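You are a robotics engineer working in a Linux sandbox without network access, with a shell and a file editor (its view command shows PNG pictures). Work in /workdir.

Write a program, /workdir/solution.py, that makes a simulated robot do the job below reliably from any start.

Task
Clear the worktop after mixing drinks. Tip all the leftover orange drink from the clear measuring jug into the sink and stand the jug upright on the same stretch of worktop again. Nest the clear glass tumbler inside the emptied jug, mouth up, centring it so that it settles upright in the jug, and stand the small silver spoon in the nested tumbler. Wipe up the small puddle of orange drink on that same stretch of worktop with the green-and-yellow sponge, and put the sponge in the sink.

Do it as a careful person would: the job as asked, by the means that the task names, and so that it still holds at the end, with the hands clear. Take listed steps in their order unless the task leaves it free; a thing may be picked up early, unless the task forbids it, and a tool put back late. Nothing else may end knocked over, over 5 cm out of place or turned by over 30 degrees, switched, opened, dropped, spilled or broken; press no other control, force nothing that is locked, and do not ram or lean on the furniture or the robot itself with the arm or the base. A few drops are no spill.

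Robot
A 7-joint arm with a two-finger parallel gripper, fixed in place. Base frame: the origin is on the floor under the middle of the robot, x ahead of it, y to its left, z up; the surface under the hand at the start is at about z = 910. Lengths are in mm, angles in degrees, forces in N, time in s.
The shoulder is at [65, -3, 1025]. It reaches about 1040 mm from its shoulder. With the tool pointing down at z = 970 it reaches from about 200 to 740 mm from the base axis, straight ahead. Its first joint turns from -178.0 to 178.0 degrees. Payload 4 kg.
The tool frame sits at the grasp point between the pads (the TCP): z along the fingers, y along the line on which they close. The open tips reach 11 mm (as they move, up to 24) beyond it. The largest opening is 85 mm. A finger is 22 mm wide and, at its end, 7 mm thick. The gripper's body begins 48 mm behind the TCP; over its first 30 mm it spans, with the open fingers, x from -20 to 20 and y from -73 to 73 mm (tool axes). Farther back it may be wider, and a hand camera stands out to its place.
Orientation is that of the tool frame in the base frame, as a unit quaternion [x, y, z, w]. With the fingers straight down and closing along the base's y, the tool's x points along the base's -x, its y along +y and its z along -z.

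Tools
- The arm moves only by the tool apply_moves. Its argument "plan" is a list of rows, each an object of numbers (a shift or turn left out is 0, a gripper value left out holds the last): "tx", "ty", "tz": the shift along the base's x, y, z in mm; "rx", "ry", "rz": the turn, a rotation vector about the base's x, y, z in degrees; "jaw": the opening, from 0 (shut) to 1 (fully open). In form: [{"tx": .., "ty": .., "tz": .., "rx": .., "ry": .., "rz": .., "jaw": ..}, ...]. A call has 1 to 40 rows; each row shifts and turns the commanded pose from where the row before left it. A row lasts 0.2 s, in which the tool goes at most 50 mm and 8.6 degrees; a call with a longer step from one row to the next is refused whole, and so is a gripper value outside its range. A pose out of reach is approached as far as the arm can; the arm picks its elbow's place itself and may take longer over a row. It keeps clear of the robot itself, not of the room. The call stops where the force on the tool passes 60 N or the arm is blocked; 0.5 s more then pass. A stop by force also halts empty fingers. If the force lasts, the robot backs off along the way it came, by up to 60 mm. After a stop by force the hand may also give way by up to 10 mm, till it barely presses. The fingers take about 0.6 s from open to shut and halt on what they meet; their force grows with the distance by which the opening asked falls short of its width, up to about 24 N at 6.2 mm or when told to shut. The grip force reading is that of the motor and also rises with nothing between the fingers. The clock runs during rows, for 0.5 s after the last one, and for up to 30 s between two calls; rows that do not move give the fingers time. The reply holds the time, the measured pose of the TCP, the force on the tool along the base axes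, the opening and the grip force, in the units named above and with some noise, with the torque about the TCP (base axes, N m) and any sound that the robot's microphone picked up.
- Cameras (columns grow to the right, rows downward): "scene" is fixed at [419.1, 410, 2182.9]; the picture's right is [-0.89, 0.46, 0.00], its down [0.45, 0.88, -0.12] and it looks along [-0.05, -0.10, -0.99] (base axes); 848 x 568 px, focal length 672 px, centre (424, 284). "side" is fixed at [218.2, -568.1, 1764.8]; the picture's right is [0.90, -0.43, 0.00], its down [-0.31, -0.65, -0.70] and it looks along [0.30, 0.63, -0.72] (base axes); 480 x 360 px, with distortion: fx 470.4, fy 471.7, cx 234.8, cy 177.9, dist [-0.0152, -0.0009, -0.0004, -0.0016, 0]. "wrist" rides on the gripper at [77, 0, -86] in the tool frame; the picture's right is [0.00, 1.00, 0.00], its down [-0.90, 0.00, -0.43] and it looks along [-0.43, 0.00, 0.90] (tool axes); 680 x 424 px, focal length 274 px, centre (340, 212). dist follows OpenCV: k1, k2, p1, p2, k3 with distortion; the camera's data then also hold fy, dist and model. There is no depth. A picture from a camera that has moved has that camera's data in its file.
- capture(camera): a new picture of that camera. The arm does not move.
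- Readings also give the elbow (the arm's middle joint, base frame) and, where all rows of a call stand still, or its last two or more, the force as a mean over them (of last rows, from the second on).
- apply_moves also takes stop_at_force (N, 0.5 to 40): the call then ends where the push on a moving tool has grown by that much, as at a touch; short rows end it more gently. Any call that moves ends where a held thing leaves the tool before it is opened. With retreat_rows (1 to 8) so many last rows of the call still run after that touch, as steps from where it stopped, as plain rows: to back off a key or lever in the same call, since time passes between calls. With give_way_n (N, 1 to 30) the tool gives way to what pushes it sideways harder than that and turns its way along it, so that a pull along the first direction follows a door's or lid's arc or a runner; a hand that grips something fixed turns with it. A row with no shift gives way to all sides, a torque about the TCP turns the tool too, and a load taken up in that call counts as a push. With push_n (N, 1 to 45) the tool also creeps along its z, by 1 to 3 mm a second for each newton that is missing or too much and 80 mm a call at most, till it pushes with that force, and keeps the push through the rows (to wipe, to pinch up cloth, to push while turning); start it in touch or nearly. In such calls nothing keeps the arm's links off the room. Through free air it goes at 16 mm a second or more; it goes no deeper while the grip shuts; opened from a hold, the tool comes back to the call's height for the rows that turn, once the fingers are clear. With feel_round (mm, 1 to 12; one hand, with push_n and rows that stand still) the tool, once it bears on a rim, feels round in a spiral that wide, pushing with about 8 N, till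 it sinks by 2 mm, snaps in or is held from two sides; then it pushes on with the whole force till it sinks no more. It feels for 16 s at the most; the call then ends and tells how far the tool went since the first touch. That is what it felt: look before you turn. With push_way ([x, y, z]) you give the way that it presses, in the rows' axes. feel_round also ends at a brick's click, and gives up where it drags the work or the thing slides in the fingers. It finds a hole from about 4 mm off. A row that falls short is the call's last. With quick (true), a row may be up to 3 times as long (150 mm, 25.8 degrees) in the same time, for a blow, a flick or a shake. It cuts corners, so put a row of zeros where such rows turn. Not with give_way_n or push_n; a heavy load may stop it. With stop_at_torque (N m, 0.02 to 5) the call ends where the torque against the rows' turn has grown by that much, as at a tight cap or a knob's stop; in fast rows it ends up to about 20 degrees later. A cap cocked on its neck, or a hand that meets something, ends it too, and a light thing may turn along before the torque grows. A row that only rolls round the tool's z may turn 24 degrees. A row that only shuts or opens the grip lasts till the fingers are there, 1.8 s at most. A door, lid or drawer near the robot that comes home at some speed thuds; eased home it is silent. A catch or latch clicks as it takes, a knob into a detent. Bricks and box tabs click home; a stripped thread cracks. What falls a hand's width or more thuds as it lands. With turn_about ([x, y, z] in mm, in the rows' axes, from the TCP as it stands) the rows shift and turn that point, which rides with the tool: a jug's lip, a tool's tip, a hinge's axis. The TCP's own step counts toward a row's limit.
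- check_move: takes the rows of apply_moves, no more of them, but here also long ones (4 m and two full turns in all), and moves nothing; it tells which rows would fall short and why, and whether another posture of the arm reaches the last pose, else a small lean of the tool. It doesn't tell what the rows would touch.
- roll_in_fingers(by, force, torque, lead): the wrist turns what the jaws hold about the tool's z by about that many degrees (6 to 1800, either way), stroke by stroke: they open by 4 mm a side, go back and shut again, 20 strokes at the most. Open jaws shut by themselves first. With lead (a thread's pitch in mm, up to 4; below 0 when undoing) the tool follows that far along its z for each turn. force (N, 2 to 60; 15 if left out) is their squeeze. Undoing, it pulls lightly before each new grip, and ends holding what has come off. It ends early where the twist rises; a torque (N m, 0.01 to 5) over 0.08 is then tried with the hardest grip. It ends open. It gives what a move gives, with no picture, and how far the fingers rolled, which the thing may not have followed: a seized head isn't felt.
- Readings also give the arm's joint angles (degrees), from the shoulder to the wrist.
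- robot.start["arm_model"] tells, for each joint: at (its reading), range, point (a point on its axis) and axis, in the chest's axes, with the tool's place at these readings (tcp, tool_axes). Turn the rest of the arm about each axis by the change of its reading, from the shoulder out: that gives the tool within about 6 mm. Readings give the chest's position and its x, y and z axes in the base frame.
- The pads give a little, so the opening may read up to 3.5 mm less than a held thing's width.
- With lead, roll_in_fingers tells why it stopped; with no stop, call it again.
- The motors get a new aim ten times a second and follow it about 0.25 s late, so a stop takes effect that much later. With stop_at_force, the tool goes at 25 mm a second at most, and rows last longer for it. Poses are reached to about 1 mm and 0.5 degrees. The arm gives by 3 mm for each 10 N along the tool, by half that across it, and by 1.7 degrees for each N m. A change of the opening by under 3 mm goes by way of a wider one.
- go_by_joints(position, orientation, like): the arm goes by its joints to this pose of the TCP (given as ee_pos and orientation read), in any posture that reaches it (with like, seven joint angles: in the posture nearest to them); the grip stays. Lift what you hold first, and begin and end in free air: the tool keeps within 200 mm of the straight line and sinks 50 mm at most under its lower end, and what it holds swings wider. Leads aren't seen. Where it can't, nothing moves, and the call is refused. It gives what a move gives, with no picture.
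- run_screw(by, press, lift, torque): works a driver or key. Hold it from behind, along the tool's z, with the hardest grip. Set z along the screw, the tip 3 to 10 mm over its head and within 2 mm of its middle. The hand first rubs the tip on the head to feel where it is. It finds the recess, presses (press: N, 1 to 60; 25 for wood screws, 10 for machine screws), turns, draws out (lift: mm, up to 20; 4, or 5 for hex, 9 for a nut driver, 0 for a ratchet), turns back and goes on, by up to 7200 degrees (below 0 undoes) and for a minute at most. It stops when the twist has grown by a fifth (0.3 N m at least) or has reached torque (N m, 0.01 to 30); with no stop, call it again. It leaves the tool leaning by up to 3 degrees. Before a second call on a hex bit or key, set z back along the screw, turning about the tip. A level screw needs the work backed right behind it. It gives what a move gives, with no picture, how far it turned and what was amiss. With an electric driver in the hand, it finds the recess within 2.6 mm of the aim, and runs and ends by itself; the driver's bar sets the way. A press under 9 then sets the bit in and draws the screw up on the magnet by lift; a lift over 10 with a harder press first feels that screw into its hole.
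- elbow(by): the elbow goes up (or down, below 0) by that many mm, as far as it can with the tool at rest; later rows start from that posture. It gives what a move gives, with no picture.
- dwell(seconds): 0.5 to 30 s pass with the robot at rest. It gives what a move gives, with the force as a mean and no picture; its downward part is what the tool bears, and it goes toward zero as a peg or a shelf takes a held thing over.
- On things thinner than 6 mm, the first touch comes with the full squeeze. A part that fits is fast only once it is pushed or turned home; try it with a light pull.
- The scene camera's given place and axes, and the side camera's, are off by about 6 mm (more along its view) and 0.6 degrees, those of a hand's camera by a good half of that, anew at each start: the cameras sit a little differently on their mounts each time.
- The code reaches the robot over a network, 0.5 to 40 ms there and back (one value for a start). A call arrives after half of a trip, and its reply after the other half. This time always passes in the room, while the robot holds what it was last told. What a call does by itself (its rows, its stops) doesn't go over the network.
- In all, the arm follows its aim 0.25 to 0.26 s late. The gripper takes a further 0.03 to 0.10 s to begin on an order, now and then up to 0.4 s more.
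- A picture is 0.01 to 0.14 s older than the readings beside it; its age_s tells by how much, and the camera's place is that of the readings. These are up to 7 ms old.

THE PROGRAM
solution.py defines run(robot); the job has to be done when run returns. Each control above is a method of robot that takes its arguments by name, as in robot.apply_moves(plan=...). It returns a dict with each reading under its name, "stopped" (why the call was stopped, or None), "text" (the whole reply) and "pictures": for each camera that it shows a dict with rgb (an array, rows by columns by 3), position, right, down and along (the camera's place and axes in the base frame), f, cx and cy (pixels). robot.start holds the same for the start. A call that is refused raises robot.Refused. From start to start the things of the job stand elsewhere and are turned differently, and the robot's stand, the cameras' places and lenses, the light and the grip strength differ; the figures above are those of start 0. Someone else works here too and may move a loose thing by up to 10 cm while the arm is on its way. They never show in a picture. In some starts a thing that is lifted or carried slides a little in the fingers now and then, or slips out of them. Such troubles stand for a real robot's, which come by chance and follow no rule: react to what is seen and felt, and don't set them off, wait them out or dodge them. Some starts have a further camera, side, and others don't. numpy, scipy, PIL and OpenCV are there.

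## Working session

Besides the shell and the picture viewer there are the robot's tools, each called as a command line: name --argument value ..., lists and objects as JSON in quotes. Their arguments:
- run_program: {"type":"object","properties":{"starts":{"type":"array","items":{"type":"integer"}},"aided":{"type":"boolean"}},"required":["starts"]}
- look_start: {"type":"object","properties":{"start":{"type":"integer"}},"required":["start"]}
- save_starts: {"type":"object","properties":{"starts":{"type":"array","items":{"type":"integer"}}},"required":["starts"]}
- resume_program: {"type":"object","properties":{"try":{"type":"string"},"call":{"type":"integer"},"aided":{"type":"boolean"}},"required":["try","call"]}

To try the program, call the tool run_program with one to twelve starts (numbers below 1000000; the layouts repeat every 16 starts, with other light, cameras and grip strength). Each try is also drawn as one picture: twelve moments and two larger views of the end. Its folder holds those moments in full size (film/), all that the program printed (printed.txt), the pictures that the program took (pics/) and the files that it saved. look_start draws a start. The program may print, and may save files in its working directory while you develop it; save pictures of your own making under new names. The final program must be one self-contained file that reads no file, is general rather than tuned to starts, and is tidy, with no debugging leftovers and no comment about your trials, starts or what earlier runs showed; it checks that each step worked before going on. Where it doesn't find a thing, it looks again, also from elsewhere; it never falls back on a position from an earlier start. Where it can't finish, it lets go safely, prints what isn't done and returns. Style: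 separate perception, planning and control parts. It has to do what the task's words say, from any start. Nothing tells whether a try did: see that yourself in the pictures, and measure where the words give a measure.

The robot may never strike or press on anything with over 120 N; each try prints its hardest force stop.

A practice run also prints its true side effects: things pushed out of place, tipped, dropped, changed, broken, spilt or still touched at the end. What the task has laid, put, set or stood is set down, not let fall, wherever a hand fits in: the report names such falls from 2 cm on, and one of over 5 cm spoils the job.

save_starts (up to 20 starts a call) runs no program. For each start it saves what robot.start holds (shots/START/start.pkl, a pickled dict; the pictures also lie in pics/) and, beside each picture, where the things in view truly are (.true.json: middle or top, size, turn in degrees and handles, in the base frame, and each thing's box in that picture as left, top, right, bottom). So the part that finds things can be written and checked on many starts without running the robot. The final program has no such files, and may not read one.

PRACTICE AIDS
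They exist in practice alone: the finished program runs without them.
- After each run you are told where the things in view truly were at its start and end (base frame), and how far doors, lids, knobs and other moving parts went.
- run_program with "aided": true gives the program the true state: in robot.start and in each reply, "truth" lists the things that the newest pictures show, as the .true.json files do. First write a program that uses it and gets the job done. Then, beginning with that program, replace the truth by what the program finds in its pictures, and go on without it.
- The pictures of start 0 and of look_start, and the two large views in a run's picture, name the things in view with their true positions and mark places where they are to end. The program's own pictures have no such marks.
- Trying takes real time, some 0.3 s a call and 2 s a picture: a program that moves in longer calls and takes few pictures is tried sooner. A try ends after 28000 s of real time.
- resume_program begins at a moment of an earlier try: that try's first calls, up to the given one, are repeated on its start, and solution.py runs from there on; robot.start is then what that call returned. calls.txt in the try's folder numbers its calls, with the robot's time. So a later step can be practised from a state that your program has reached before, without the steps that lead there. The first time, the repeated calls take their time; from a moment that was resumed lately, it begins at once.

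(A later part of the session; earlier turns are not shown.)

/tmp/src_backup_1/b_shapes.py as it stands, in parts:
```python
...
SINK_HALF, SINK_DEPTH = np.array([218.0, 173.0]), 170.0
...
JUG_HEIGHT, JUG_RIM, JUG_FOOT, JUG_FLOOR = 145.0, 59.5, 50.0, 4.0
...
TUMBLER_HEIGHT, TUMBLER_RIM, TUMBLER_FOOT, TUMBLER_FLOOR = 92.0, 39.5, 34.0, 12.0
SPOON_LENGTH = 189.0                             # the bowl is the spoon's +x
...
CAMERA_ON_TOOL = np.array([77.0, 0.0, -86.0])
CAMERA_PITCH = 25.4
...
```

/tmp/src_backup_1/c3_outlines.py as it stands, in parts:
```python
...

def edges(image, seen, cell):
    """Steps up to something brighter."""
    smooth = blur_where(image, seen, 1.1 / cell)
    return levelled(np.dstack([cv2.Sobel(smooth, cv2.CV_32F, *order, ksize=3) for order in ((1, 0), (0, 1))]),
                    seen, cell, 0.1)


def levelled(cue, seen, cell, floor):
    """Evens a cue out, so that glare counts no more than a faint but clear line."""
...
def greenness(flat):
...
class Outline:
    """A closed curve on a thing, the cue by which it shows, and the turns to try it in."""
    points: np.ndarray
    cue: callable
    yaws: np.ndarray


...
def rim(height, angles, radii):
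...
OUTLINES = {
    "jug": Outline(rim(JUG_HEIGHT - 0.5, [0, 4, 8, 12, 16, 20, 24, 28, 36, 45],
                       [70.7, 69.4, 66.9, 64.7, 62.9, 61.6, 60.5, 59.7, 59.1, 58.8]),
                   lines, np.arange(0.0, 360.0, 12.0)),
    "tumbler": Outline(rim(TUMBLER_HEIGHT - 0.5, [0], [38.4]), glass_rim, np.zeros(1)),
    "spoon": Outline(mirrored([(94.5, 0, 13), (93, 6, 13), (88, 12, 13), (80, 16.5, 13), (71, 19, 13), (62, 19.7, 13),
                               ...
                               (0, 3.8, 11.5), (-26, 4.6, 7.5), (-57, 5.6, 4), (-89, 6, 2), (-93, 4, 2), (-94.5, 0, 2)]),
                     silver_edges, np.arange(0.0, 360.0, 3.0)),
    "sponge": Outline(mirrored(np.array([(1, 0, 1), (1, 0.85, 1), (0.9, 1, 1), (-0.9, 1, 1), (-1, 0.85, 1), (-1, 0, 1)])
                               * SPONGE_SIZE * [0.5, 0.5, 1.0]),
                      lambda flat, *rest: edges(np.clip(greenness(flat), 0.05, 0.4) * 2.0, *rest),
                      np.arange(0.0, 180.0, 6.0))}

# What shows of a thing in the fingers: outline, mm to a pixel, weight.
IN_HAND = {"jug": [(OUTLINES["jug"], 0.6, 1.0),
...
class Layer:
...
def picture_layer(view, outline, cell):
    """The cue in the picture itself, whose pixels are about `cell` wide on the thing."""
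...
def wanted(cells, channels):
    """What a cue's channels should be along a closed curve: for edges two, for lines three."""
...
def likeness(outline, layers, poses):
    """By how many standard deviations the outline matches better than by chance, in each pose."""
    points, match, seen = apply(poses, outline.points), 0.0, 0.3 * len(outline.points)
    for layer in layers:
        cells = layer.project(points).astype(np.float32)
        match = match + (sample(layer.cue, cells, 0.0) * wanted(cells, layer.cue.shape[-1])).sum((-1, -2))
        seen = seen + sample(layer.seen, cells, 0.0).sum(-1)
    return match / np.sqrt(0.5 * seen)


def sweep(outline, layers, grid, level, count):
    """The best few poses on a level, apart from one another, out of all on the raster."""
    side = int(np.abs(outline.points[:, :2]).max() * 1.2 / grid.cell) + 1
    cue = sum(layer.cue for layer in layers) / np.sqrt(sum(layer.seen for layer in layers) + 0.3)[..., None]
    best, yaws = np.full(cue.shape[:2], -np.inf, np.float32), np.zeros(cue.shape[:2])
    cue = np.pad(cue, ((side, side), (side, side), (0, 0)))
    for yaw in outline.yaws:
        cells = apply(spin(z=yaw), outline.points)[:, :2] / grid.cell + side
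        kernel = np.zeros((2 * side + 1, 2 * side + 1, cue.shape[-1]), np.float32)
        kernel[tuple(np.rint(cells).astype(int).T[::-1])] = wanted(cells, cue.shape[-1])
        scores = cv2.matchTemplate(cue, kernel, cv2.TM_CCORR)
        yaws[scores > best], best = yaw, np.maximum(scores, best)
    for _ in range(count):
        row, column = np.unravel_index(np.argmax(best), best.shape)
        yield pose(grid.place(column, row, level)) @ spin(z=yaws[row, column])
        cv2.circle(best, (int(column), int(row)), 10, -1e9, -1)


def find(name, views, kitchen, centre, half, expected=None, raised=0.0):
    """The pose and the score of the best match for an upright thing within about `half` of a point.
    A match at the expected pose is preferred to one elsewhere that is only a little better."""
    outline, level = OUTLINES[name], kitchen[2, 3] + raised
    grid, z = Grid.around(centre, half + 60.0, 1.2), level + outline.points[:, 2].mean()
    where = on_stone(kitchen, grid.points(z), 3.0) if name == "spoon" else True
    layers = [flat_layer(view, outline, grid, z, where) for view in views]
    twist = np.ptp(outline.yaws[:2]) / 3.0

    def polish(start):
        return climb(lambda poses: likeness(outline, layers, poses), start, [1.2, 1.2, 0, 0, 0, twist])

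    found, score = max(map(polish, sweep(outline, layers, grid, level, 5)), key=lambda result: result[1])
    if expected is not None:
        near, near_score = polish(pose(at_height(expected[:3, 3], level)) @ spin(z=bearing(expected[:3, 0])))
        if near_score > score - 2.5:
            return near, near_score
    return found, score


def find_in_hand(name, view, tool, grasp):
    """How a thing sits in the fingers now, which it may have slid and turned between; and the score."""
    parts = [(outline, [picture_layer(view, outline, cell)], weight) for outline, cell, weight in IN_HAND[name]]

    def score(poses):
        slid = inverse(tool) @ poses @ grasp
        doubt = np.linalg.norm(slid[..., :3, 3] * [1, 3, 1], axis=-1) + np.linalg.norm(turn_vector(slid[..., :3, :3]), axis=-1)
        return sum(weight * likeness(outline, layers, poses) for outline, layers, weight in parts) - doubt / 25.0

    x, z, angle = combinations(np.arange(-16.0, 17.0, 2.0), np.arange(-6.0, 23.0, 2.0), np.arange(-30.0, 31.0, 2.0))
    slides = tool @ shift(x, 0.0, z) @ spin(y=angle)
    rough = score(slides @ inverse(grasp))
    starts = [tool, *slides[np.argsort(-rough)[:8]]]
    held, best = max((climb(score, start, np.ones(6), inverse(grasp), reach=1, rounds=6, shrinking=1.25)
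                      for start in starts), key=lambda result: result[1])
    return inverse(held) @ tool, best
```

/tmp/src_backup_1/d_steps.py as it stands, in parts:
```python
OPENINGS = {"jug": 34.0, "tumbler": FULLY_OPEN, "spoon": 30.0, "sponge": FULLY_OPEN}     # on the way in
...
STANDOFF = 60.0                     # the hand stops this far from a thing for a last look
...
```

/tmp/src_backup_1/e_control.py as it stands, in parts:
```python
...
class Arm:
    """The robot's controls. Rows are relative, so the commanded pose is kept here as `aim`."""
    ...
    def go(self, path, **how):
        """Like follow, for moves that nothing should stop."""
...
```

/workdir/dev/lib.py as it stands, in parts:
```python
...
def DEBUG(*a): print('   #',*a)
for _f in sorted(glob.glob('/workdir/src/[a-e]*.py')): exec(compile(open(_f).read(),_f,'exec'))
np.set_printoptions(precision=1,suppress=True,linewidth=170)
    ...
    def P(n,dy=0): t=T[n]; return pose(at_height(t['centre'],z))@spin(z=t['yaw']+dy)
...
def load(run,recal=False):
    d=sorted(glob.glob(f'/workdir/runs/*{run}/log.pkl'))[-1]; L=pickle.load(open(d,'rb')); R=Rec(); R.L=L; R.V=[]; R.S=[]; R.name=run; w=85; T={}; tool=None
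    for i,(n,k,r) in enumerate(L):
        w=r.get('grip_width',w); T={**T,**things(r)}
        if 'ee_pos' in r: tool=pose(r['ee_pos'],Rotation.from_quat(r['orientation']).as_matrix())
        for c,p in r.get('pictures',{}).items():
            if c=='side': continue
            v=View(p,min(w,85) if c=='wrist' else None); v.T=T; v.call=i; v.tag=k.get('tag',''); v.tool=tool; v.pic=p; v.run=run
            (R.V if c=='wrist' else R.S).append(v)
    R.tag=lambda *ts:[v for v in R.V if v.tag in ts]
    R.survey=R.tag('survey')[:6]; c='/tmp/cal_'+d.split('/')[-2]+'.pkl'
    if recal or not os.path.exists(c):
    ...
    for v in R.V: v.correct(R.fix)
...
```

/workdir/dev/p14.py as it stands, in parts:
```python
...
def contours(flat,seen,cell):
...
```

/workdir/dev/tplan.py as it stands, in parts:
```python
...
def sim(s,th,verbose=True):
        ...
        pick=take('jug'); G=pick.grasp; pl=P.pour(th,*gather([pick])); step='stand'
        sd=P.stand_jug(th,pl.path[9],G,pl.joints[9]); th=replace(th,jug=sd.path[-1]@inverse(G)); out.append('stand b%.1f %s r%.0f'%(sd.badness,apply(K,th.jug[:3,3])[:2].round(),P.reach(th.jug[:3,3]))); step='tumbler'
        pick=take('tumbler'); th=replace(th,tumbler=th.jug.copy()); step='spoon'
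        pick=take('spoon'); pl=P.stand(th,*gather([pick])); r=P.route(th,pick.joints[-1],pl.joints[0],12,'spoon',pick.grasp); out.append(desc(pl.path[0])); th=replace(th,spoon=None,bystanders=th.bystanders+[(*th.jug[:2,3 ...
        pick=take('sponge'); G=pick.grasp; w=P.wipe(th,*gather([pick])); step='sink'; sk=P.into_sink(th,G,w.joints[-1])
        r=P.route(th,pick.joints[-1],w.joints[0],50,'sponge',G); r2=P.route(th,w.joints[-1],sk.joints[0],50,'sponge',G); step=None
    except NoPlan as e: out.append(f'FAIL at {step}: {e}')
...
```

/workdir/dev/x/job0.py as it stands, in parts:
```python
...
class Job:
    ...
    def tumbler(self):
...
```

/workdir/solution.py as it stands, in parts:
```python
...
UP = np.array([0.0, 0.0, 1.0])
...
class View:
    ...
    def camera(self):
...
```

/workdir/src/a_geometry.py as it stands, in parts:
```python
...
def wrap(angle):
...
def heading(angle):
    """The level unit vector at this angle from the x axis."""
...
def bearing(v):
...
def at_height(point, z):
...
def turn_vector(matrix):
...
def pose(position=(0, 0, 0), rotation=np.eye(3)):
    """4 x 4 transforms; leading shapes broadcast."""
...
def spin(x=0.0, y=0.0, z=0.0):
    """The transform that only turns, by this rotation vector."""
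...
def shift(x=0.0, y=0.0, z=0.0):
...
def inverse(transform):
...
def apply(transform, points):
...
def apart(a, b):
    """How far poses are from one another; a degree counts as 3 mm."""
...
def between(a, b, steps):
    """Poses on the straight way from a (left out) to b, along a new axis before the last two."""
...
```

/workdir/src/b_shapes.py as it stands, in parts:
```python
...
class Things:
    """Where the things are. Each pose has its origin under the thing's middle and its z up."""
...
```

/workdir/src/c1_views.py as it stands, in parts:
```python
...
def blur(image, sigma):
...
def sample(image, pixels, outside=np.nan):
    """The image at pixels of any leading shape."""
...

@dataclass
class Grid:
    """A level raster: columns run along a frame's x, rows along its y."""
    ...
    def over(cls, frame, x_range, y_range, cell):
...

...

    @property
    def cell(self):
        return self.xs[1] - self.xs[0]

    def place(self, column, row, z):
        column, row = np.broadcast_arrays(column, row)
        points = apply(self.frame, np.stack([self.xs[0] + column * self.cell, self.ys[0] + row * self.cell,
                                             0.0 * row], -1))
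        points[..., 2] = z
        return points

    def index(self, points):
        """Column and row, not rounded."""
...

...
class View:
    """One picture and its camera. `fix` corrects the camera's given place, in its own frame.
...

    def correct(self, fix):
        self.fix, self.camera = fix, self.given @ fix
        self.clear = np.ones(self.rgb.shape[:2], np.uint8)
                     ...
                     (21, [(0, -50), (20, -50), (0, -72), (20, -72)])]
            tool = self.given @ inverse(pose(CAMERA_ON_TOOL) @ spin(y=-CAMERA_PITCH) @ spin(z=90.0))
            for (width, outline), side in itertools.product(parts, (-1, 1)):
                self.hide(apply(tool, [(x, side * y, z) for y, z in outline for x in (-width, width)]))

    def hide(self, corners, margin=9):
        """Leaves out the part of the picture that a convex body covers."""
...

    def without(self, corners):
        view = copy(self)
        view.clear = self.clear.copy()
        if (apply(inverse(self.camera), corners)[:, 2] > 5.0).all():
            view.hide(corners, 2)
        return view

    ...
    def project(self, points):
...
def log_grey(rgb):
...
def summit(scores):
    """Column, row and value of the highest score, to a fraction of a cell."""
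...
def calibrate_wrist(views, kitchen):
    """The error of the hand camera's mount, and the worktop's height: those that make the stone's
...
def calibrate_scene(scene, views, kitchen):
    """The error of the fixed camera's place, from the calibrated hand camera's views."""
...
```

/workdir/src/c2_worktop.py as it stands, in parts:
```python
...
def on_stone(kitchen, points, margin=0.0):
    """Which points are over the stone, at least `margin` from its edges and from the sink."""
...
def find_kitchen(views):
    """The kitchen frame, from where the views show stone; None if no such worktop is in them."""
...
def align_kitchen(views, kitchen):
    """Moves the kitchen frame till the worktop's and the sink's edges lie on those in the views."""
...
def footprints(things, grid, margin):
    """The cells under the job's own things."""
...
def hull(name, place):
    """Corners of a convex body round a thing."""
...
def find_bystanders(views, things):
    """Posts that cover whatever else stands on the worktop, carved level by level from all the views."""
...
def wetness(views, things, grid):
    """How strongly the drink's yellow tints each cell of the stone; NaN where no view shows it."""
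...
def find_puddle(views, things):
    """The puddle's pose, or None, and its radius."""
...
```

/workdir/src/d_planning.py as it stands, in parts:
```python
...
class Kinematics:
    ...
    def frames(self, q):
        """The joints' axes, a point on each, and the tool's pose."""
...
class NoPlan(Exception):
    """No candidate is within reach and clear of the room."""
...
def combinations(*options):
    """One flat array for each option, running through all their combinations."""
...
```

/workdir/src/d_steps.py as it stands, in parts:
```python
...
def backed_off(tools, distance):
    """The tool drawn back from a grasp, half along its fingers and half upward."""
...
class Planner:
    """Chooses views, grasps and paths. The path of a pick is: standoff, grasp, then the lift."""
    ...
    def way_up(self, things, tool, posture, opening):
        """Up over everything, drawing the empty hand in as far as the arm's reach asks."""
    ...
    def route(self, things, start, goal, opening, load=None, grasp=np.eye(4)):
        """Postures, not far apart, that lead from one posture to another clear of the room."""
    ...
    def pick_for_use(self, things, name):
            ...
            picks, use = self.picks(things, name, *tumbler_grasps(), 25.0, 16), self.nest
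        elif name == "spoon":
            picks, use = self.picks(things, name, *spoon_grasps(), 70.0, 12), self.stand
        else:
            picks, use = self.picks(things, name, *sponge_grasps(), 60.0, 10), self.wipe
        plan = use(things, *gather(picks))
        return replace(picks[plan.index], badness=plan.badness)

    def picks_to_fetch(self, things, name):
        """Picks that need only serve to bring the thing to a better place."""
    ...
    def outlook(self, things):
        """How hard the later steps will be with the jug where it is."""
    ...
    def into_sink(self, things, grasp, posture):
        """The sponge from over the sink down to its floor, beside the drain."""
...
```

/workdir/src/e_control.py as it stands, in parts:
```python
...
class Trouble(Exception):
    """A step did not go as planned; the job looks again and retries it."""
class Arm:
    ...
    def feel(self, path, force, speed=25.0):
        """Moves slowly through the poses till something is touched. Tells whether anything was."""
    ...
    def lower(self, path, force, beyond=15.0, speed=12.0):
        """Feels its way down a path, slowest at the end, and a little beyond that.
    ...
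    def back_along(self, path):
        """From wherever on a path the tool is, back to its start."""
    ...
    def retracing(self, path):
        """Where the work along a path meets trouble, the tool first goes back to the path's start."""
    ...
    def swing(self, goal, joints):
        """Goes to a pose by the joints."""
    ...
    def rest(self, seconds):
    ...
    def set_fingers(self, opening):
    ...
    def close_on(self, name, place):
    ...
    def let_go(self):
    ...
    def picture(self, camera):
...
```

```bash
cd /workdir && python3 - <<'E'
def sub(path, old, new, count=1):
    s=open(path).read()
    assert s.count(old)==1, (path, old, s.count(old))
    open(path,'w').write(s.replace(old,new))
V='src/c1_views.py'
sub(V,'''    def correct(self, fix):
''','''    def correct(self, fix, margin=9):
''')
sub(V,'for y, z in outline for x in (-width, width)]))','for y, z in outline for x in (-width, width)]), margin)')
sub(V,'def hide(self, corners, margin=9):','def hide(self, corners, margin):')
sub(V,'''    def without(self, corners):
        view = copy(self)
''','''    def without(self, corners, margin=2):
        view = copy(self)
''')
sub(V,'view.hide(corners, 2)','view.hide(corners, margin)')
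O='src/c3_outlines.py'
sub(O,'''def edges(image, seen, cell):''','''def contours(flat, seen, cell):
    """Steps in any colour and either way, in the channels of `lines`."""
    smooth = np.log(blur(flat, 1.1 / cell) + 12.0)
    x, y = (cv2.Sobel(smooth, cv2.CV_32F, *order, ksize=3) for order in ((1, 0), (0, 1)))
    xx, xy, yy = (product.mean(-1) for product in (x * x, x * y, y * y))
    cue = np.dstack([0.0 * xx, xx - yy, 2 * xy]) / np.sqrt(xx + yy + 1e-6)[..., None]
    return levelled(cue, np.ones_like(seen), cell, 0.05) * seen[..., None]


def edges(image, seen, cell):''')
sub(O,'''    """A closed curve on a thing, the cue by which it shows, and the turns to try it in."""
    points: np.ndarray
    cue: callable
    yaws: np.ndarray
''','''    """A closed curve on a thing, and the cue by which it shows. It looks the same again after a
    turn by `period`, and is tried in turns of `step`."""
    points: np.ndarray
    cue: callable
    step: float = 1.0
    period: float = 1.0
    weights: np.ndarray = 1.0
''')
sub(O,'lines, np.arange(0.0, 360.0, 12.0)),','lines, 12.0, 360.0),')
sub(O,'glass_rim, np.zeros(1)),','glass_rim),')
sub(O,'silver_edges, np.arange(0.0, 360.0, 3.0)),','silver_edges, 3.0, 360.0),')
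sub(O,''' * 2.0, *rest),
                      np.arange(0.0, 180.0, 6.0))}''',''' * 2.0, *rest), 6.0, 180.0)}''')
s=open(O).read()
a=s.index('# What shows of a thing in the fingers'); b=s.index('@dataclass\nclass Layer')
s=s[:a]+'''SPOON_EDGE = OUTLINES["spoon"].points

# What shows of a thing in the fingers: outline, mm to a pixel, weight.
IN_HAND = {"jug": [(OUTLINES["jug"], 0.6, 1.0),
                   (Outline(rim(8.0, [0], [48.5]), lambda flat, *rest: -edges(log_grey(flat), *rest)), 0.45, 0.5)],
           "tumbler": [(Outline(rim(TUMBLER_HEIGHT - 0.5, [0], [38.9]), glass_rim), 0.35, 1.0),
                       (Outline(rim(TUMBLER_FLOOR, [0], [32.5]), streaks), 0.6, 1.0)],
           "spoon": [(Outline(SPOON_EDGE, contours, weights=np.where(np.abs(SPOON_EDGE[:, 0] + 27.5) > 60.5, 1.0, 0.25)),
                      0.8, 1.0)]}


'''+s[b:]
open(O,'w').write(s)
sub(O,'''    points, match, seen = apply(poses, outline.points), 0.0, 0.3 * len(outline.points)
''','''    weights = np.broadcast_to(outline.weights, len(outline.points)).astype(np.float32)
    points, match, seen = apply(poses, outline.points), 0.0, 0.3 * weights @ weights
''')
sub(O,'wanted(cells, layer.cue.shape[-1])).sum((-1, -2))','wanted(cells, layer.cue.shape[-1])).sum(-1) @ weights')
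sub(O,'sample(layer.seen, cells, 0.0).sum(-1)','sample(layer.seen, cells, 0.0) @ weights ** 2')
sub(O,'for yaw in outline.yaws:','for yaw in np.arange(0.0, outline.period, outline.step):')
sub(O,'    twist = np.ptp(outline.yaws[:2]) / 3.0\n','    twist = outline.step / 3.0 if outline.period > outline.step else 0.0\n')
sub(O,'''    if expected is not None:
        near, near_score = polish(pose(at_height(expected[:3, 3], level)) @ spin(z=bearing(expected[:3, 0])))
        if near_score > score - 2.5:
            return near, near_score
    return found, score
''','''    if expected is None:
        return found, score
    yaw = bearing(expected[:3, 0])
    near, near_score = polish(pose(at_height(expected[:3, 3], level)) @ spin(z=yaw))
    if near_score > score - 2.5 and apart(near, found) > 25.0 or near_score >= score:
        return near, near_score
    return found @ spin(z=outline.period * np.round((yaw - bearing(found[:3, 0])) / outline.period)), score
''')
sub(O,'''    parts = [(outline, [picture_layer(view, outline, cell)], weight) for outline, cell, weight in IN_HAND[name]]
''','''    if name == "spoon":
        view = copy(view)
        view.correct(view.fix, margin=1)
    parts = [(outline, [picture_layer(view, outline, cell)], weight) for outline, cell, weight in IN_HAND[name]]
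''')
E
cat > src/c4_checks.py <<'E'


# The least score that proves a thing: in the survey's views, and in one view from close by.
SURE_IN_SURVEY = {"jug": 18.0, "tumbler": 14.0, "spoon": 22.0, "sponge": 15.0}
SURE_IN_ONE_VIEW = {"jug": 10.5, "tumbler": 11.0, "spoon": 17.0, "sponge": 10.0}
SURE_WHERE_EXPECTED = 7.0


def find_things(views, scene, kitchen):
    """All that the survey's views show; what they don't show is None."""
    things = Things(kitchen)
    for name, least in SURE_IN_SURVEY.items():
        place, score = find(name, views, kitchen, apply(kitchen, MIDDLE), 380.0)
        if score > least:
            setattr(things, name, place)
    if things.jug is not None and (things.tumbler is None or np.linalg.norm((things.tumbler - things.jug)[:2, 3]) < 30.0):
        things.tumbler, things.nested = None, find_nested(views, things)
        things.spoon_stands = things.nested is not None and things.spoon is None and spoon_stands(views, things)
    things.bystanders = find_bystanders([*views, scene], things)
    things.puddle, things.puddle_radius = find_puddle(views, things)
    return things


def find_again(name, view, things):
    """The pose of a thing near where it was, from one view; or None."""
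    expected = getattr(things, name)
    place, score = find(name, [view], things.kitchen, expected[:3, 3], 120.0, expected)
    unmoved = np.linalg.norm((place - expected)[:2, 3]) < 8.0 and abs(wrap(bearing(place[:3, 0]) - bearing(expected[:3, 0]))) < 10.0
    if score < (SURE_WHERE_EXPECTED if unmoved else SURE_IN_ONE_VIEW[name]):
        return None
    # One view tells little of how the jug is turned.
    return pose(place[:3, 3], expected[:3, :3]) if unmoved and name == "jug" else place


def find_nested(views, things):
    """Where in the jug's frame the tumbler stands upright on the jug's floor, or None."""
    place, score = find("tumbler", views, things.kitchen, things.jug[:3, 3], 20.0, raised=JUG_FLOOR)
    nested = inverse(things.jug) @ place
    return nested if score > SURE_IN_ONE_VIEW["tumbler"] and np.hypot(*nested[:2, 3]) < 20.0 else None


def drink_left(view, jug):
    """How much redder the jug's floor is than its walls."""
    ring = heading(np.arange(0, 360, 6.0))
    redness = np.where(view.clear > 0, -greenness(blur(view.rgb, 1.5)), np.nan)
    floor, walls = (sample(redness, view.project(apply(jug, np.concatenate([r * ring + z * UP for r, z in rings]))))
                    for rings in ([(r, 6.0) for r in (15, 25, 33, 40)], [(53.0, 50.0), (55.0, 80.0)]))
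    return np.nanpercentile(floor, 75) - np.nanmedian(walls)


def standing_spoon(views, things):
    """The score of the best match for a spoon's handle that leans out of the nested tumbler."""
    handle = Outline(SPOON_EDGE[SPOON_EDGE[:, 0] < 30.0], streaks)
    layers = [picture_layer(view, handle, 0.8) for view in views]
    yaw, lean, aside, roll = combinations(np.arange(0, 360, 3.0), np.arange(20.0, 36.0, 3.0), [-8.0, 0.0, 8.0], [0.0, 90.0, 180.0])
    poses = things.jug @ things.nested @ shift(z=TUMBLER_FLOOR) @ spin(z=yaw) @ shift(20.0, aside) \
        @ spin(y=90.0 - lean) @ spin(x=roll) @ shift(-SPOON_LENGTH / 2, 0.0, -8.0)
    return likeness(handle, layers, poses).max()


def spoon_stands(views, things):
    return standing_spoon(views, things) > 5.0


def sponge_in_sink(view, kitchen):
    return find("sponge", [view], kitchen, kitchen[:3, 3], 200.0, raised=-SINK_DEPTH)[1] > SURE_IN_ONE_VIEW["sponge"]


def puddle_left(views, things):
    """The most that any spot of the puddle's place is yellower than the stone round it, and that spot."""
    grid = Grid.around(things.puddle[:3, 3], things.puddle_radius + 35.0, 2.0)
    points = grid.points(things.level)
    out = np.linalg.norm(points - things.puddle[:3, 3], axis=-1) - things.puddle_radius
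    free = on_stone(things.kitchen, points, 4.0) & ~footprints(things, grid, 8.0)
    tinges = []
    for view in views:
        wet = wetness([view], things, grid)
        around = np.isfinite(wet) & free & (out > 3.0)
        tinges.append(wet - np.median(wet[around]) if around.any() else wet)
    tinge = np.nan_to_num(np.fmin.reduce(tinges)) * (free & (out < 10.0))
    column, row, strength = summit(blur(tinge.astype(np.float32), 3.0))
    return strength, grid.place(column, row, things.level)
E
cat > src/f_job.py <<'E'


# =============================================================================================
# The job
# =============================================================================================

# Where the survey looks, in the kitchen frame, and the camera's roll and lean.
SURVEY = [(570, -150, -70, -10), (780, -200, -50, 10), (830, -60, 20, 25), (640, 30, 0, 15), (430, 90, 0, 15),
          (390, -110, 60, 0)]
SLIDE = {"jug": 18.0, "tumbler": 12.0, "spoon": 15.0}       # the least change of a hold that the camera can tell
ATTEMPTS = 8


class Worker:
    """Looks, picks up and sets down, and keeps track of where the things are."""

    def __init__(self, robot):
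        self.arm, self.planner = Arm(robot), Planner(robot.start)
        self.things, self.wrist_fix, self.surveys = None, np.eye(4), 0

    # ---- Looking

    def snap(self):
        return View(self.arm.picture("wrist"), self.arm.opening, self.wrist_fix)

    def look(self, target, distance, **how):
        self.travel(self.planner.view(self.things, self.arm.held, self.arm.grasp, target, distance, **how))
        return self.snap()

    def find_worktop(self):
        views = [View(self.arm.picture("scene"))]
        for angle in (60.0, -120.0, 60.0):
            kitchen = find_kitchen(views)
            if kitchen is not None:
                return kitchen
            self.arm.go(self.arm.aim @ spin(z=angle))
            views.append(self.snap())
        raise Trouble("the worktop is not to be seen")

    def survey(self):
        """Looks over the whole stretch of worktop, each time from other places, and finds everything anew."""
        known = self.things or Things(self.find_worktop())
        kitchen, turned = known.kitchen, (0.0, 1.0, -1.0)[self.surveys % 3]
        self.surveys += 1
        self.things = replace(known, bystanders=[(*apply(kitchen, MIDDLE)[:2], 480.0, SPOON_POST[1])])
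        views = [self.look(apply(kitchen, [x, y, 0.0]), 400.0, roll=roll + 30.0 * turned, lean=lean + 10.0 * turned)
                 for x, y, roll, lean in SURVEY]
        scene = View(self.arm.picture("scene"))
        self.wrist_fix, level = calibrate_wrist(views, kitchen)
        kitchen = align_kitchen(views, shift(z=level - known.level) @ kitchen)
        calibrate_scene(scene, views, kitchen)
        self.things = find_things(views, scene, kitchen)
        if known.puddle is not None:
            self.things.puddle, self.things.puddle_radius = known.puddle, known.puddle_radius

    def need(self, *names):
        for name in names:
            if getattr(self.things, name) is None:
                raise Trouble(f"the {name} is not to be seen")

    def relocate(self, name, view):
        """Finds a thing again in one view. Returns the move that has carried it there, and how far."""
        before, place = getattr(self.things, name), find_again(name, view, self.things)
        if place is None:
            raise Trouble(f"the {name} is not where it was")
        setattr(self.things, name, place)
        return place @ inverse(before), apart(before, place)

    def has_slid(self, view):
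        """Whether the held thing has moved in the fingers; if so, the new hold is taken over."""
        arm = self.arm
        if arm.held not in SLIDE:
            return False
        grasp, score = find_in_hand(arm.held, view, arm.pose, arm.grasp)
        if score < SURE_WHERE_EXPECTED or apart(inverse(grasp), inverse(arm.grasp)) < SLIDE[arm.held]:
            return False
        arm.grasp = grasp
        return True

    # ---- Moving

    def travel(self, plan):
        """To the start of a plan."""
        arm = self.arm
        for joints in self.planner.route(self.things, arm.joints, plan.joints[0], arm.opening, arm.held, arm.grasp)[:-1]:
            arm.swing(self.planner.kinematics.frames(joints)[2], joints)
        arm.swing(plan.path[0], plan.joints[0])

    def rise(self):
        with suppress(NoPlan):
            self.arm.go(self.planner.way_up(self.things, self.arm.aim, self.arm.joints, self.arm.opening).path)

    def plan(self, step):
        """The plan for a step with the thing as it is held now."""
        arm = self.arm
        return step(self.things, arm.aim[None], arm.grasp[None], arm.joints[None], np.zeros(1))

    def aimed(self, path, name):
        """The path of a pick, put right by a look at the thing."""
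        move, distance = self.relocate(name, self.snap())
        if distance > 20.0:
            raise Trouble(f"the {name} has moved")
        return move @ path

    def pick_up(self, name, pick):
        arm = self.arm
        arm.set_fingers(OPENINGS[name])
        self.travel(pick)
        path = self.aimed(pick.path, name)
        with arm.retracing(path[:2]):
            if arm.feel([path[0], between(path[0], path[1], 3)[1]], 4.0):
                raise Trouble(f"the hand touched something on its way to the {name}")
            path = self.aimed(path, name)
            if name == "spoon":
                missed = arm.lower(path[1], 3.0, beyond=5.0, speed=8.0) > 5.0
            else:
                missed = arm.feel(path[1], 3.0 if name == "tumbler" else 8.0, speed=18.0)
            if missed:
                raise Trouble(f"the fingers came down on the {name}")
            arm.close_on(name, getattr(self.things, name))
        arm.go(path[2], speed=40.0, rest=0)
        arm.go(path[3:], speed=80.0)
        self.has_slid(self.snap())

    def take(self, name):
        """Picks a thing up for its step; where it stands badly for that, brings it to a better place first."""
        for patience in (2.0, np.inf, np.inf):
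            if self.arm.held == name:
                return
            self.need(name)
            pick, direct = self.planner.pick(self.things, name, patience)
            self.pick_up(name, pick)
            if not direct:
                self.put(self.planner.bring_near)
        if self.arm.held != name:
            raise NoPlan(f"the {name} cannot be taken for its step")

    def put(self, choose_way):
        """Stands the held thing on the worktop, by the way that the planner's `choose_way` gives."""
        arm, name = self.arm, self.arm.held
        for _ in range(5):
            path = choose_way(self.things, name, arm.aim, arm.grasp, arm.joints).path
            place = path[-1] @ inverse(arm.grasp)
            arm.go(path[:-2])
            if self.has_slid(self.snap()):
                continue
            if arm.lower(path[-1], 2.5, beyond=25.0) < 8.0:
                arm.let_go()
                setattr(self.things, name, place)
                arm.go(backed_off(arm.aim, STANDOFF), speed=50.0)
                self.relocate(name, self.snap())
                return
            arm.go(path[-3], speed=60.0)
            if not self.has_slid(self.snap()):
                self.things.bystanders.append((*place[:2, 3], 10.0, 20.0))
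        raise Trouble(f"the {name} does not come to stand")

    def clear_hand(self):
        """Sets down whatever is held, at a good place or else right where it is, and raises the hand."""
        arm = self.arm
        if arm.held:
            with suppress(Trouble, NoPlan):
                self.put(self.planner.bring_near)
        if arm.held:
            arm.feel(pose(at_height(arm.aim[:3, 3], self.things.level - SINK_DEPTH), arm.aim[:3, :3]), 2.5)
            arm.let_go()
            arm.go(backed_off(arm.aim, STANDOFF), speed=50.0)
        if self.things:
            self.rise()


class Job(Worker):
    """The steps. Each one ends with a check, and can be begun again after trouble."""

    def empty_jug(self):
        arm = self.arm
        self.take("jug")
        for _ in range(5):
            path = self.plan(self.planner.pour).path
            arm.go(path[:10])
            if self.has_slid(self.snap()):
                continue
            with arm.retracing(path[9:]):
                arm.go(path[10:14], turning=25.0, rest=0)
                arm.go(path[14:], turning=12.0)
                arm.rest(3.0)
            arm.go(path[-2:8:-1])
            view = self.snap()
            self.has_slid(view)
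            if drink_left(view, arm.pose @ inverse(arm.grasp)) < 0.15:
                return
        raise Trouble("there is still drink in the jug")

    def move_jug(self):
        if self.arm.held != "jug":
            self.pick_up("jug", self.planner.picks_to_fetch(self.things, "jug")[0])
        self.put(self.planner.stand_jug)

    def stand_jug(self):
        self.need("jug")
        if self.arm.held or self.planner.outlook(self.things) > 5.0:
            self.move_jug()

    def take_for_jug(self, name):
        """Like take; where the jug stands badly for the step, that is moved first."""
        self.need("jug")
        try:
            self.take(name)
        except NoPlan:
            if self.arm.held:
                raise
            self.move_jug()
            self.take(name)

    def see_nested(self, view):
        self.relocate("jug", view)
        self.things.tumbler, self.things.nested = None, find_nested([view], self.things)
        if self.things.nested is None:
            raise Trouble("the tumbler does not stand in the jug")

    def nest_tumbler(self):
        arm = self.arm
        if self.things.nested is not None:
            return
        self.take_for_jug("tumbler")
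        for _ in range(6):
            path, jug = self.plan(self.planner.nest).path, self.things.jug
            arm.go(path[:9], speed=100.0)
            view = self.snap()
            slid, (_, moved) = self.has_slid(view), self.relocate("jug", view)
            if slid or moved > 8.0:
                continue
            path = pose((self.things.jug - jug)[:3, 3]) @ path[8:]
            with arm.retracing(path):
                if arm.lower(path, 3.0, beyond=45.0) < 0.0:
                    arm.let_go()
            arm.go(path[::-1][1:], speed=60.0)
            if not arm.held:
                return self.see_nested(self.snap())
        raise Trouble("the tumbler does not go into the jug")

    def stand_spoon(self):
        arm = self.arm
        if self.things.spoon_stands:
            return
        self.need("nested")
        self.take_for_jug("spoon")
        for _ in range(5):
            plan = self.plan(self.planner.stand)
            self.travel(plan)
            if self.has_slid(self.snap()):
                continue
            with arm.retracing(plan.path):
                if abs(arm.lower(plan.path, 1.5, beyond=12.0)) < 8.0:
                    break
            arm.back_along(plan.path)
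            if not self.has_slid(self.snap()):
                self.see_nested(self.look(self.things.jug[:3, 3] + 100.0 * UP, 270.0))
        else:
            raise Trouble("the spoon does not go into the tumbler")
        arm.let_go()
        arm.go([arm.aim @ shift(z=-60.0), shift(z=50.0) @ arm.aim @ shift(z=-60.0)], speed=40.0)
        self.things.spoon, self.things.spoon_stands = None, True
        views = [self.look(self.things.jug[:3, 3] + 100.0 * UP, 270.0, lean=lean) for lean in (35.0, 0.0)]
        self.see_nested(views[-1])
        if not spoon_stands(views, self.things):
            raise Trouble("the spoon does not stand in the tumbler")

    def wipe_puddle(self):
        arm = self.arm
        self.need("puddle")
        self.take("sponge")
        puddle = self.things.puddle
        for _ in range(4):
            plan = self.plan(self.planner.wipe)
            self.travel(plan)
            with arm.retracing(plan.path[:2]):
                height = arm.lower(plan.path[1], 4.0, beyond=20.0)
                if abs(height) > 15.0:
                    raise Trouble("the sponge does not come to bear on the worktop")
                middle, *ends = shift(z=height - 1.0) @ plan.path[1:]
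                arm.go(ends[:2] * 3 + [middle] + ends[2:] * 2 + [middle], speed=70.0)
            arm.go(plan.path[0], speed=80.0)
            self.things.puddle = puddle
            views = [self.look(puddle[:3, 3], 260.0, high=16.0, aside=aside, lean=lean) for aside, lean in ((30.0, 0.0), (-30.0, 10.0))]
            strength, spot = puddle_left([view.without(hull("sponge", view.tool @ inverse(arm.grasp)), 9) for view in views], self.things)
            if strength < 0.06:
                return
        raise Trouble("some of the puddle is left")

    def lay_sponge_in_sink(self):
        arm, kitchen = self.arm, self.things.kitchen
        if arm.held or self.things.sponge is not None:
            self.take("sponge")
            plan = self.planner.into_sink(self.things, arm.grasp, arm.joints)
            self.travel(plan)
            with arm.retracing(plan.path):
                arm.go(shift(z=45.0) @ plan.path[-1], speed=100.0)
                if arm.lower(plan.path[-1], 2.0, beyond=20.0) > 20.0:
                    raise Trouble("the sponge met something in the sink")
                arm.let_go()
            arm.go(plan.path[0])
            self.things.sponge = None
        if not sponge_in_sink(self.look(apply(kitchen, [0.0, -40.0, -SINK_DEPTH]), 420.0), kitchen):
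            raise Trouble("the sponge is not to be seen in the sink")

    def attempt(self, step, afresh):
        """Tries a step till it works. After trouble the hand is cleared and everything is looked at anew."""
        for _ in range(ATTEMPTS):
            try:
                if afresh:
                    self.clear_hand()
                    self.survey()
                step()
                return True
            except (Trouble, NoPlan) as trouble:
                print(f"Trouble: {trouble}")
                afresh = True
        return False

    def do(self):
        """Returns what isn't done. A step that fails takes the rest of its chore with it."""
        chores = [[(self.empty_jug, "tip the drink into the sink"), (self.stand_jug, "stand the jug on the worktop"),
                   (self.nest_tumbler, "nest the tumbler in the jug"), (self.stand_spoon, "stand the spoon in the tumbler")],
                  [(self.wipe_puddle, "wipe up the puddle"), (self.lay_sponge_in_sink, "put the sponge in the sink")]]
        undone, afresh = [], True
        for chore in chores:
            for k, (step, _) in enumerate(chore):
                afresh = not self.attempt(step, afresh)
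                if afresh:
                    undone += [words for _, words in chore[k:]]
                    break
        with suppress(Trouble):
            self.clear_hand()
        return undone


def run(robot):
    undone = Job(robot).do()
    print("Not done: " + "; ".join(undone) + "." if undone else "The job is done.")
E
python3 - <<'E'
def sub(path, old, new, count=1):
    s=open(path).read()
    assert s.count(old)==1, (path, old, s.count(old))
    open(path,'w').write(s.replace(old,new))
V='/workdir/src/c1_views.py'
sub(V,'''            tool = self.given @ inverse(pose(CAMERA_ON_TOOL) @ spin(y=-CAMERA_PITCH) @ spin(z=90.0))
''','')
sub(V,'self.hide(apply(tool, [(x, side * y, z)','self.hide(apply(self.tool, [(x, side * y, z)')
sub(V,'''    @property
    def place(self):
        return self.camera[:3, 3]
''','''    @property
    def place(self):
        return self.camera[:3, 3]

    @property
    def tool(self):
        """The tool's pose, in a view of the hand camera."""
        return self.given @ inverse(pose(CAMERA_ON_TOOL) @ spin(y=-CAMERA_PITCH) @ spin(z=90.0))
''')
E
cat > /tmp/t.py <<'E'
import sys; sys.path.insert(0,'/workdir/dev')
import pickle,glob,numpy as np
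for _f in sorted(glob.glob('/workdir/src/[a-f]*.py')): exec(compile(open(_f).read(),_f,'exec'))
for r in (16,17,20,22,24,31):
    L=pickle.load(open(f'/workdir/runs/008_start{r}/log.pkl','rb'))
    for n,k,rep in L[:8]:
        if 'ee_pos' in rep: tool=pose(rep['ee_pos'],Rotation.from_quat(rep['orientation']).as_matrix())
        if 'wrist' in rep.get('pictures',{}):
            v=View(rep['pictures']['wrist'],85); e=inverse(tool)@v.tool; print(r,e[:3,3].round(1),turn_vector(e[:3,:3]).round(2)); break
E
python3 /tmp/t.py
```

```text
16 [-0.1 -0.7 -0.6] [-0.08 -0.05  0.08]
17 [-0.8  1.  -0.8] [ 0.01 -0.03  0.01]
20 [-0.5  0.7 -0.6] [-0.05 -0.14  0.04]
22 [-0.9 -0.4 -1. ] [ 0.02 -0.04  0.02]
24 [ 0.5 -0.1 -0.7] [-0.02 -0.1   0.04]
31 [ 0.5 -0.9 -0.7] [-0.08 -0.11  0.07]
```

```bash
cd /workdir && df -h . | tail -1 && du -sh runs && cat > dev/x/spy.py <<'E'


# ---------------------------------------------------------------- development only
import pickle,time,traceback,sys
np.set_printoptions(precision=1,suppress=True,linewidth=200)
_out=[None]
def LOG(*a): print(*a,file=_out[0],flush=True)
NAMES={'jug':'measuring jug','tumbler':'tumbler','spoon':'spoon','sponge':'sponge'}
CENTRE={'jug':[-14.3,0,72.5],'tumbler':[0,0,46],'spoon':[0,0,9],'sponge':[0,0,15.5]}
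def _tag():
    skip={'f','_tag','command','picture','follow','run','do','attempt','<module>','<listcomp>','w','_run'}
    return '/'.join(fr.name for fr in traceback.extract_stack() if fr.filename==_tag.__code__.co_filename and fr.name not in skip)
class Spy:
    def __init__(s,r): s.r=r; s.start=r.start; s.Refused=r.Refused; s.log=[('start',{},r.start)]; s.T={}; s.note(r.start); s.job=None
    def note(s,rep):
        for a in rep.get('truth') or []:
            o=s.T.get(a['name']); s.T[a['name']]=a
            if o and a['name'] in NAMES.values() and getattr(s,'job',None) and NAMES.get(s.job.arm.held)!=a['name'] and np.linalg.norm(np.subtract(o['centre'],a['centre']))>5:
                LOG('   MOVED',a['name'],o['centre'],'->',a['centre'],'yaw',o.get('yaw'),a.get('yaw'),'tilt',a.get('tilt'))
    def __getattr__(s,n):
        def f(**k):
            t=time.time(); rep=getattr(s.r,n)(**k); arm=s.job.arm; tag=_tag()
            s.log.append((n,dict(k,tag=tag,held=arm.held,grasp=arm.grasp.copy(),fix=s.job.wrist_fix,things=copy(s.job.things)),rep)); s.note(rep)
            if 'ee_pos' in rep:
                snd=[l[:150] for l in rep['text'].split('\n') if 'sound' in l.lower() or 'heard' in l.lower()]
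                LOG(len(s.log)-1,tag,rep['clock'],rep['ee_pos'],'F',rep['contact_force'],'w',rep['grip_width'],rep['grasp_force'],'q',[round(a) for a in rep['joint angles']],(rep['stopped'] or '')[:70],*snd)
            else:
                LOG(len(s.log)-1,tag,k['camera'])
                t=[a for a in rep.get('truth') or [] if a['name']==NAMES.get(arm.held)]
                if t: LOG('   HELD',arm.held,'true centre in tool',apply(inverse(arm.pose),t[0]['centre']),'thought',apply(inverse(arm.grasp),CENTRE[arm.held]),'tilt',t[0].get('tilt'),'w',arm.opening)
            return rep
        return f
def _wrap(name,say):
    f=globals()[name]
    def w(*a,**k):
        t=time.process_time(); r=f(*a,**k)
        try: LOG('   #',name,say(r,*a,**k),'t%.1f'%(time.process_time()-t))
        except Exception as e: LOG('   #',name,'?',repr(e))
        return r
    globals()[name]=w
def _find(r,name,views,*a,**k):
    t=_spy.T.get(NAMES[name]); e=''
    if t: e='err %s yaw %.0f'%((apply(r[0],CENTRE[name])-t['centre']),wrap(2*(bearing(r[0][:3,0])-t.get('yaw',0)))/2)
    return '%s n%d score %.1f at %s %s'%(name,len(views),r[1],r[0][:2,3],e)
def _hand(r,name,view,tool,grasp):
    d=inverse(r[0])@grasp
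    return '%s score %.1f apart %.1f centre %s turn %s'%(name,r[1],apart(inverse(r[0]),inverse(grasp)),apply(inverse(r[0]),CENTRE[name]),turn_vector(d[:3,:3]))
_run=run
class DevJob(Job):
    extra=set()
    def wipe_puddle(self):
        if 'wipe' in self.extra and self.things.puddle is not None:
            self.extra.discard('wipe'); self.take('sponge')
            views=[self.look(self.things.puddle[:3,3],260.0,high=16.0,aside=aside,lean=lean) for aside,lean in((30.,0.),(-30.,10.))]
            puddle_left([view.without(hull("sponge",view.tool@inverse(self.arm.grasp)),9) for view in views],self.things)
        Job.wipe_puddle(self)
    def stand_spoon(self):
        if 'spoon' in self.extra and self.things.nested is not None:
            self.extra.discard('spoon'); standing_spoon([self.look(self.things.jug[:3,3]+100.0*UP,270.0,lean=lean) for lean in(35.,0.)],self.things)
        Job.stand_spoon(self)
def run(robot):
    global _spy
    _out[0]=open('dev.txt','w'); _spy=Spy(robot); job=_spy.job=DevJob(_spy); job.extra=set(EXTRA); t0=time.time()
    _wrap('find',_find); _wrap('find_in_hand',_hand)
    for n in('drink_left','standing_spoon'): _wrap(n,lambda r,*a:'%.3f'%r)
    _wrap('puddle_left',lambda r,*a:'%.3f'%r[0]); _wrap('find_puddle',lambda r,v,th:r[0] is not None and (apply(inverse(th.kitchen),r[0][:3,3]),round(r[1])))
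    _wrap('find_bystanders',lambda r,v,th:(len(r),max(b[3] for b in r)))
    _wrap('calibrate_wrist',lambda r,*a:(r[0][:3,3],turn_vector(r[0][:3,:3]),round(r[1],1)))
    real=print
    def both(*a,**k):
        real(*a,**k)
        if not k: LOG('!!!',*a)
    globals()['print']=both
    try: print('undone',job.do(),'clock',job.arm.reading['clock'],'real %.0f'%(time.time()-t0))
    except Exception: print(traceback.format_exc()[-1200:])
    finally: pickle.dump(_spy.log,open('log.pkl','wb'))
EXTRA=('wipe','spoon')
E
cat > dev/build.sh <<'E'
#!/bin/bash
# build.sh [dev]
cd /workdir
if [ "$1" = dev ]; then cat src/[a-f]*.py dev/x/spy.py > solution.py; else cat src/[a-f]*.py > solution.py; fi
python3 -m py_compile solution.py && echo built $1
E
sed -i 's/\[a-e\]\*.py/[a-f]*.py/' dev/lib.py
python3 - <<'E'
import re
p='/workdir/dev/tplan.py'; s=open(p).read()
s=s.replace("P.stand_jug(th,pl.path[9]","P.stand_jug(th,'jug',pl.path[9]").replace("th=replace(th,tumbler=th.jug.copy())","th=replace(th,tumbler=None,nested=np.eye(4))").replace("bystanders=th.bystanders+[(*th.jug[:2,3],85,190)])","spoon_stands=True)")
s=s.replace("r2=P.route(","[P.view(th,'sponge',G,th.puddle[:3,3],260.,high=16.,aside=a,lean=l) for a,l in((30.,0.),(-30.,10.))]; P.view(th,None,G,apply(th.kitchen,[0,-40,-170]),420.); r2=P.route(")
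open(p,'w').write(s)
p='/workdir/dev/lib.py'; s=open(p).read()
s=s.replace("v.tool=tool; ","v.tcp=tool; v.k=k; ")
open(p,'w').write(s)
E
dev/build.sh dev; (timeout 560 python3 dev/tplan.py 0 1 2 3 4 5 6 7 > /tmp/a.txt 2>&1 &  timeout 560 python3 dev/tplan.py 8 9 10 11 12 13 14 15 > /tmp/b.txt 2>&1; wait); cat /tmp/a.txt /tmp/b.txt
```

```text
/dev/vda        252G  2.2G   79G   3% /
677M	runs
built dev
0 jug b0.6 t30 | stand b1.7 [ 708. -146.] r579 | tumbler b0.5 t0 | spoon b0.2 t10 | t60 | sponge b0.0 t0 t1
1 jug b0.8 t30 | stand b1.1 [ 588. -206.] r464 | tumbler b0.4 t0 | spoon b0.2 t10 | t60 | sponge b0.3 t20 t1
2 jug b0.8 t15 | stand b0.6 [ 628. -186.] r463 | tumbler b0.0 t0 | spoon b0.2 t10 | t60 | sponge b0.2 t20 t1
3 jug b0.7 t15 | stand b0.7 [ 648. -186.] r497 | tumbler b0.0 t0 | spoon b0.3 t20 | t50 | sponge b0.0 t0 t1
4 jug b1.0 t30 | stand b3.8 [368.  34.] r544 | tumbler b0.3 t10 | FETCH b0.4 t10 b0.5 [ 628. -246.] | spoon b0.2 t10 | t60 | sponge b0.0 t0 t2
5 jug b0.9 t30 | stand b3.0 [ 588. -186.] r520 | tumbler b0.3 t10 | FETCH b0.3 t7 b0.8 [ 388. -246.] | spoon b0.2 t10 | t60 | sponge b0.0 t0 t2
6 jug b0.4 t15 | stand b3.4 [ 708. -206.] r573 | FETCH b0.3 t20 b0.7 [348. -66.] | tumbler b0.5 t0 | spoon b0.2 t10 | t60 | sponge b0.7 t40 t3
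7 jug b0.6 t30 | stand b4.9 [ 768. -226.] r629 | tumbler b1.2 t0 | spoon b0.6 t10 | t60 | sponge b0.7 t30 t3
8 jug b0.9 t30 | stand b2.9 [ 588. -206.] r524 | FETCH b0.6 t37 b0.2 [328. -86.] | tumbler b0.0 t0 | spoon b0.3 t20 | t50 | sponge b0.0 t0 t3
9 jug b0.7 t40 | stand b3.3 [ 788. -206.] r603 | FETCH b0.3 t20 b0.5 [ 548. -206.] | tumbler b0.5 t0 | spoon b0.2 t10 | t60 | sponge b0.0 t0 t3
10 jug b1.1 t30 | stand b2.1 [ 648. -226.] r520 | tumbler b0.1 t0 | spoon b1.4 t24 | t51 | sponge b0.1 t10 t3
11 jug b0.5 t30 | stand b0.6 [ 588. -206.] r477 | tumbler b0.0 t0 | spoon b0.2 t10 | t60 | sponge b0.1 t10 t2
12 jug b0.7 t30 | stand b1.2 [ 588. -206.] r470 | tumbler b0.1 t0 | spoon b0.5 t20 | t50 | sponge b0.0 t0 t1
13 jug b0.7 t4 | stand b0.7 [ 608. -146.] r513 | tumbler b0.0 t0 | spoon b0.2 t10 | t60 | sponge b0.2 t20 t1
14 jug b1.0 t30 | stand b3.0 [ 568. -106.] r566 | FETCH b0.5 t30 b0.9 [ 468. -226.] | tumbler b0.5 t0 | spoon b0.2 t10 | t60 | sponge b0.2 t20 t3
15 jug b1.3 t15 | stand b3.0 [348.  14.] r567 | FETCH b0.3 t20 b0.8 [ 488. -186.] | tumbler b0.5 t0 | spoon b0.2 t10 | t60 | sponge b0.6 t0 t4
```

run_program --starts '[33]' --aided true

```text
start 33: the program crashed; ended at 604 s after 252 calls; force stops 0; side effects: sponge was laid on the spill, not wiped over it; picture: runs/009_start33/film.png
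truly, at the start (base frame, mm): sponge middle [670.0, 450.0, 926.0]; sink bowl inside top [242.0, 667.0, 740.0], turned -45.0 degrees; measuring jug middle [773.0, 265.0, 982.0], turned -45.0 degrees; sink bowl middle [243.0, 668.0, 752.0], turned -45.0 degrees; right sink unit worktop top [697.0, 206.0, 910.0], turned -45.0 degrees; tumbler middle [646.0, 214.0, 956.0], turned 125.0 degrees; spoon middle [688.0, 77.0, 919.0], turned 61.0 degrees
truly, at the end (base frame, mm): sponge middle [670.0, 450.0, 926.0]; sink bowl inside top [242.0, 667.0, 740.0], turned -45.0 degrees; measuring jug middle [514.0, 118.0, 982.0], turned -75.0 degrees; sink bowl middle [243.0, 668.0, 752.0], turned -45.0 degrees; right sink unit worktop top [697.0, 206.0, 910.0], turned -45.0 degrees; tumbler middle [507.0, 134.0, 960.0], turned 118.0 degrees; spoon middle [522.0, 117.0, 1006.0], turned 133.0 degrees
truly, parts that move: sink unit cupboard drawer slides from 0 (shut) to 475 (open) mm: 0 at the start, 0 to 0 on the way, 0 at the end; tap spout turns from 0 (shut) to 60 (open) degrees: 0 at the start, 0 to 0 on the way, 0 at the end; tap lever turns from 0 (shut) to 40 (open) degrees: -0 at the start, -0 to -0 on the way, -0 at the end
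Trouble: the puddle is not to be seen
Trouble: the puddle is not to be seen
Trouble: the puddle is not to be seen
Trouble: the puddle is not to be seen
Trouble: the puddle is not to be seen
Trouble: the puddle is not to be seen
Trouble: the puddle is not to be seen
Trouble: the puddle is not to be seen
undone ['wipe up the puddle', 'put the sponge in the sink'] clock 604.1 real 1187
Traceback (most recent call last):
  File "solution.py", line 1955, in run
    finally: pickle.dump(_spy.log,open('log.pkl','wb'))
             ~~~~~~~~~~~^^^^^^^^^^^^^^^^^^^^^^^^^^^^^^^
_pickle.PicklingError: Can't pickle <class '<run_path>.Things'>: import of module '<run_path>' failed
```

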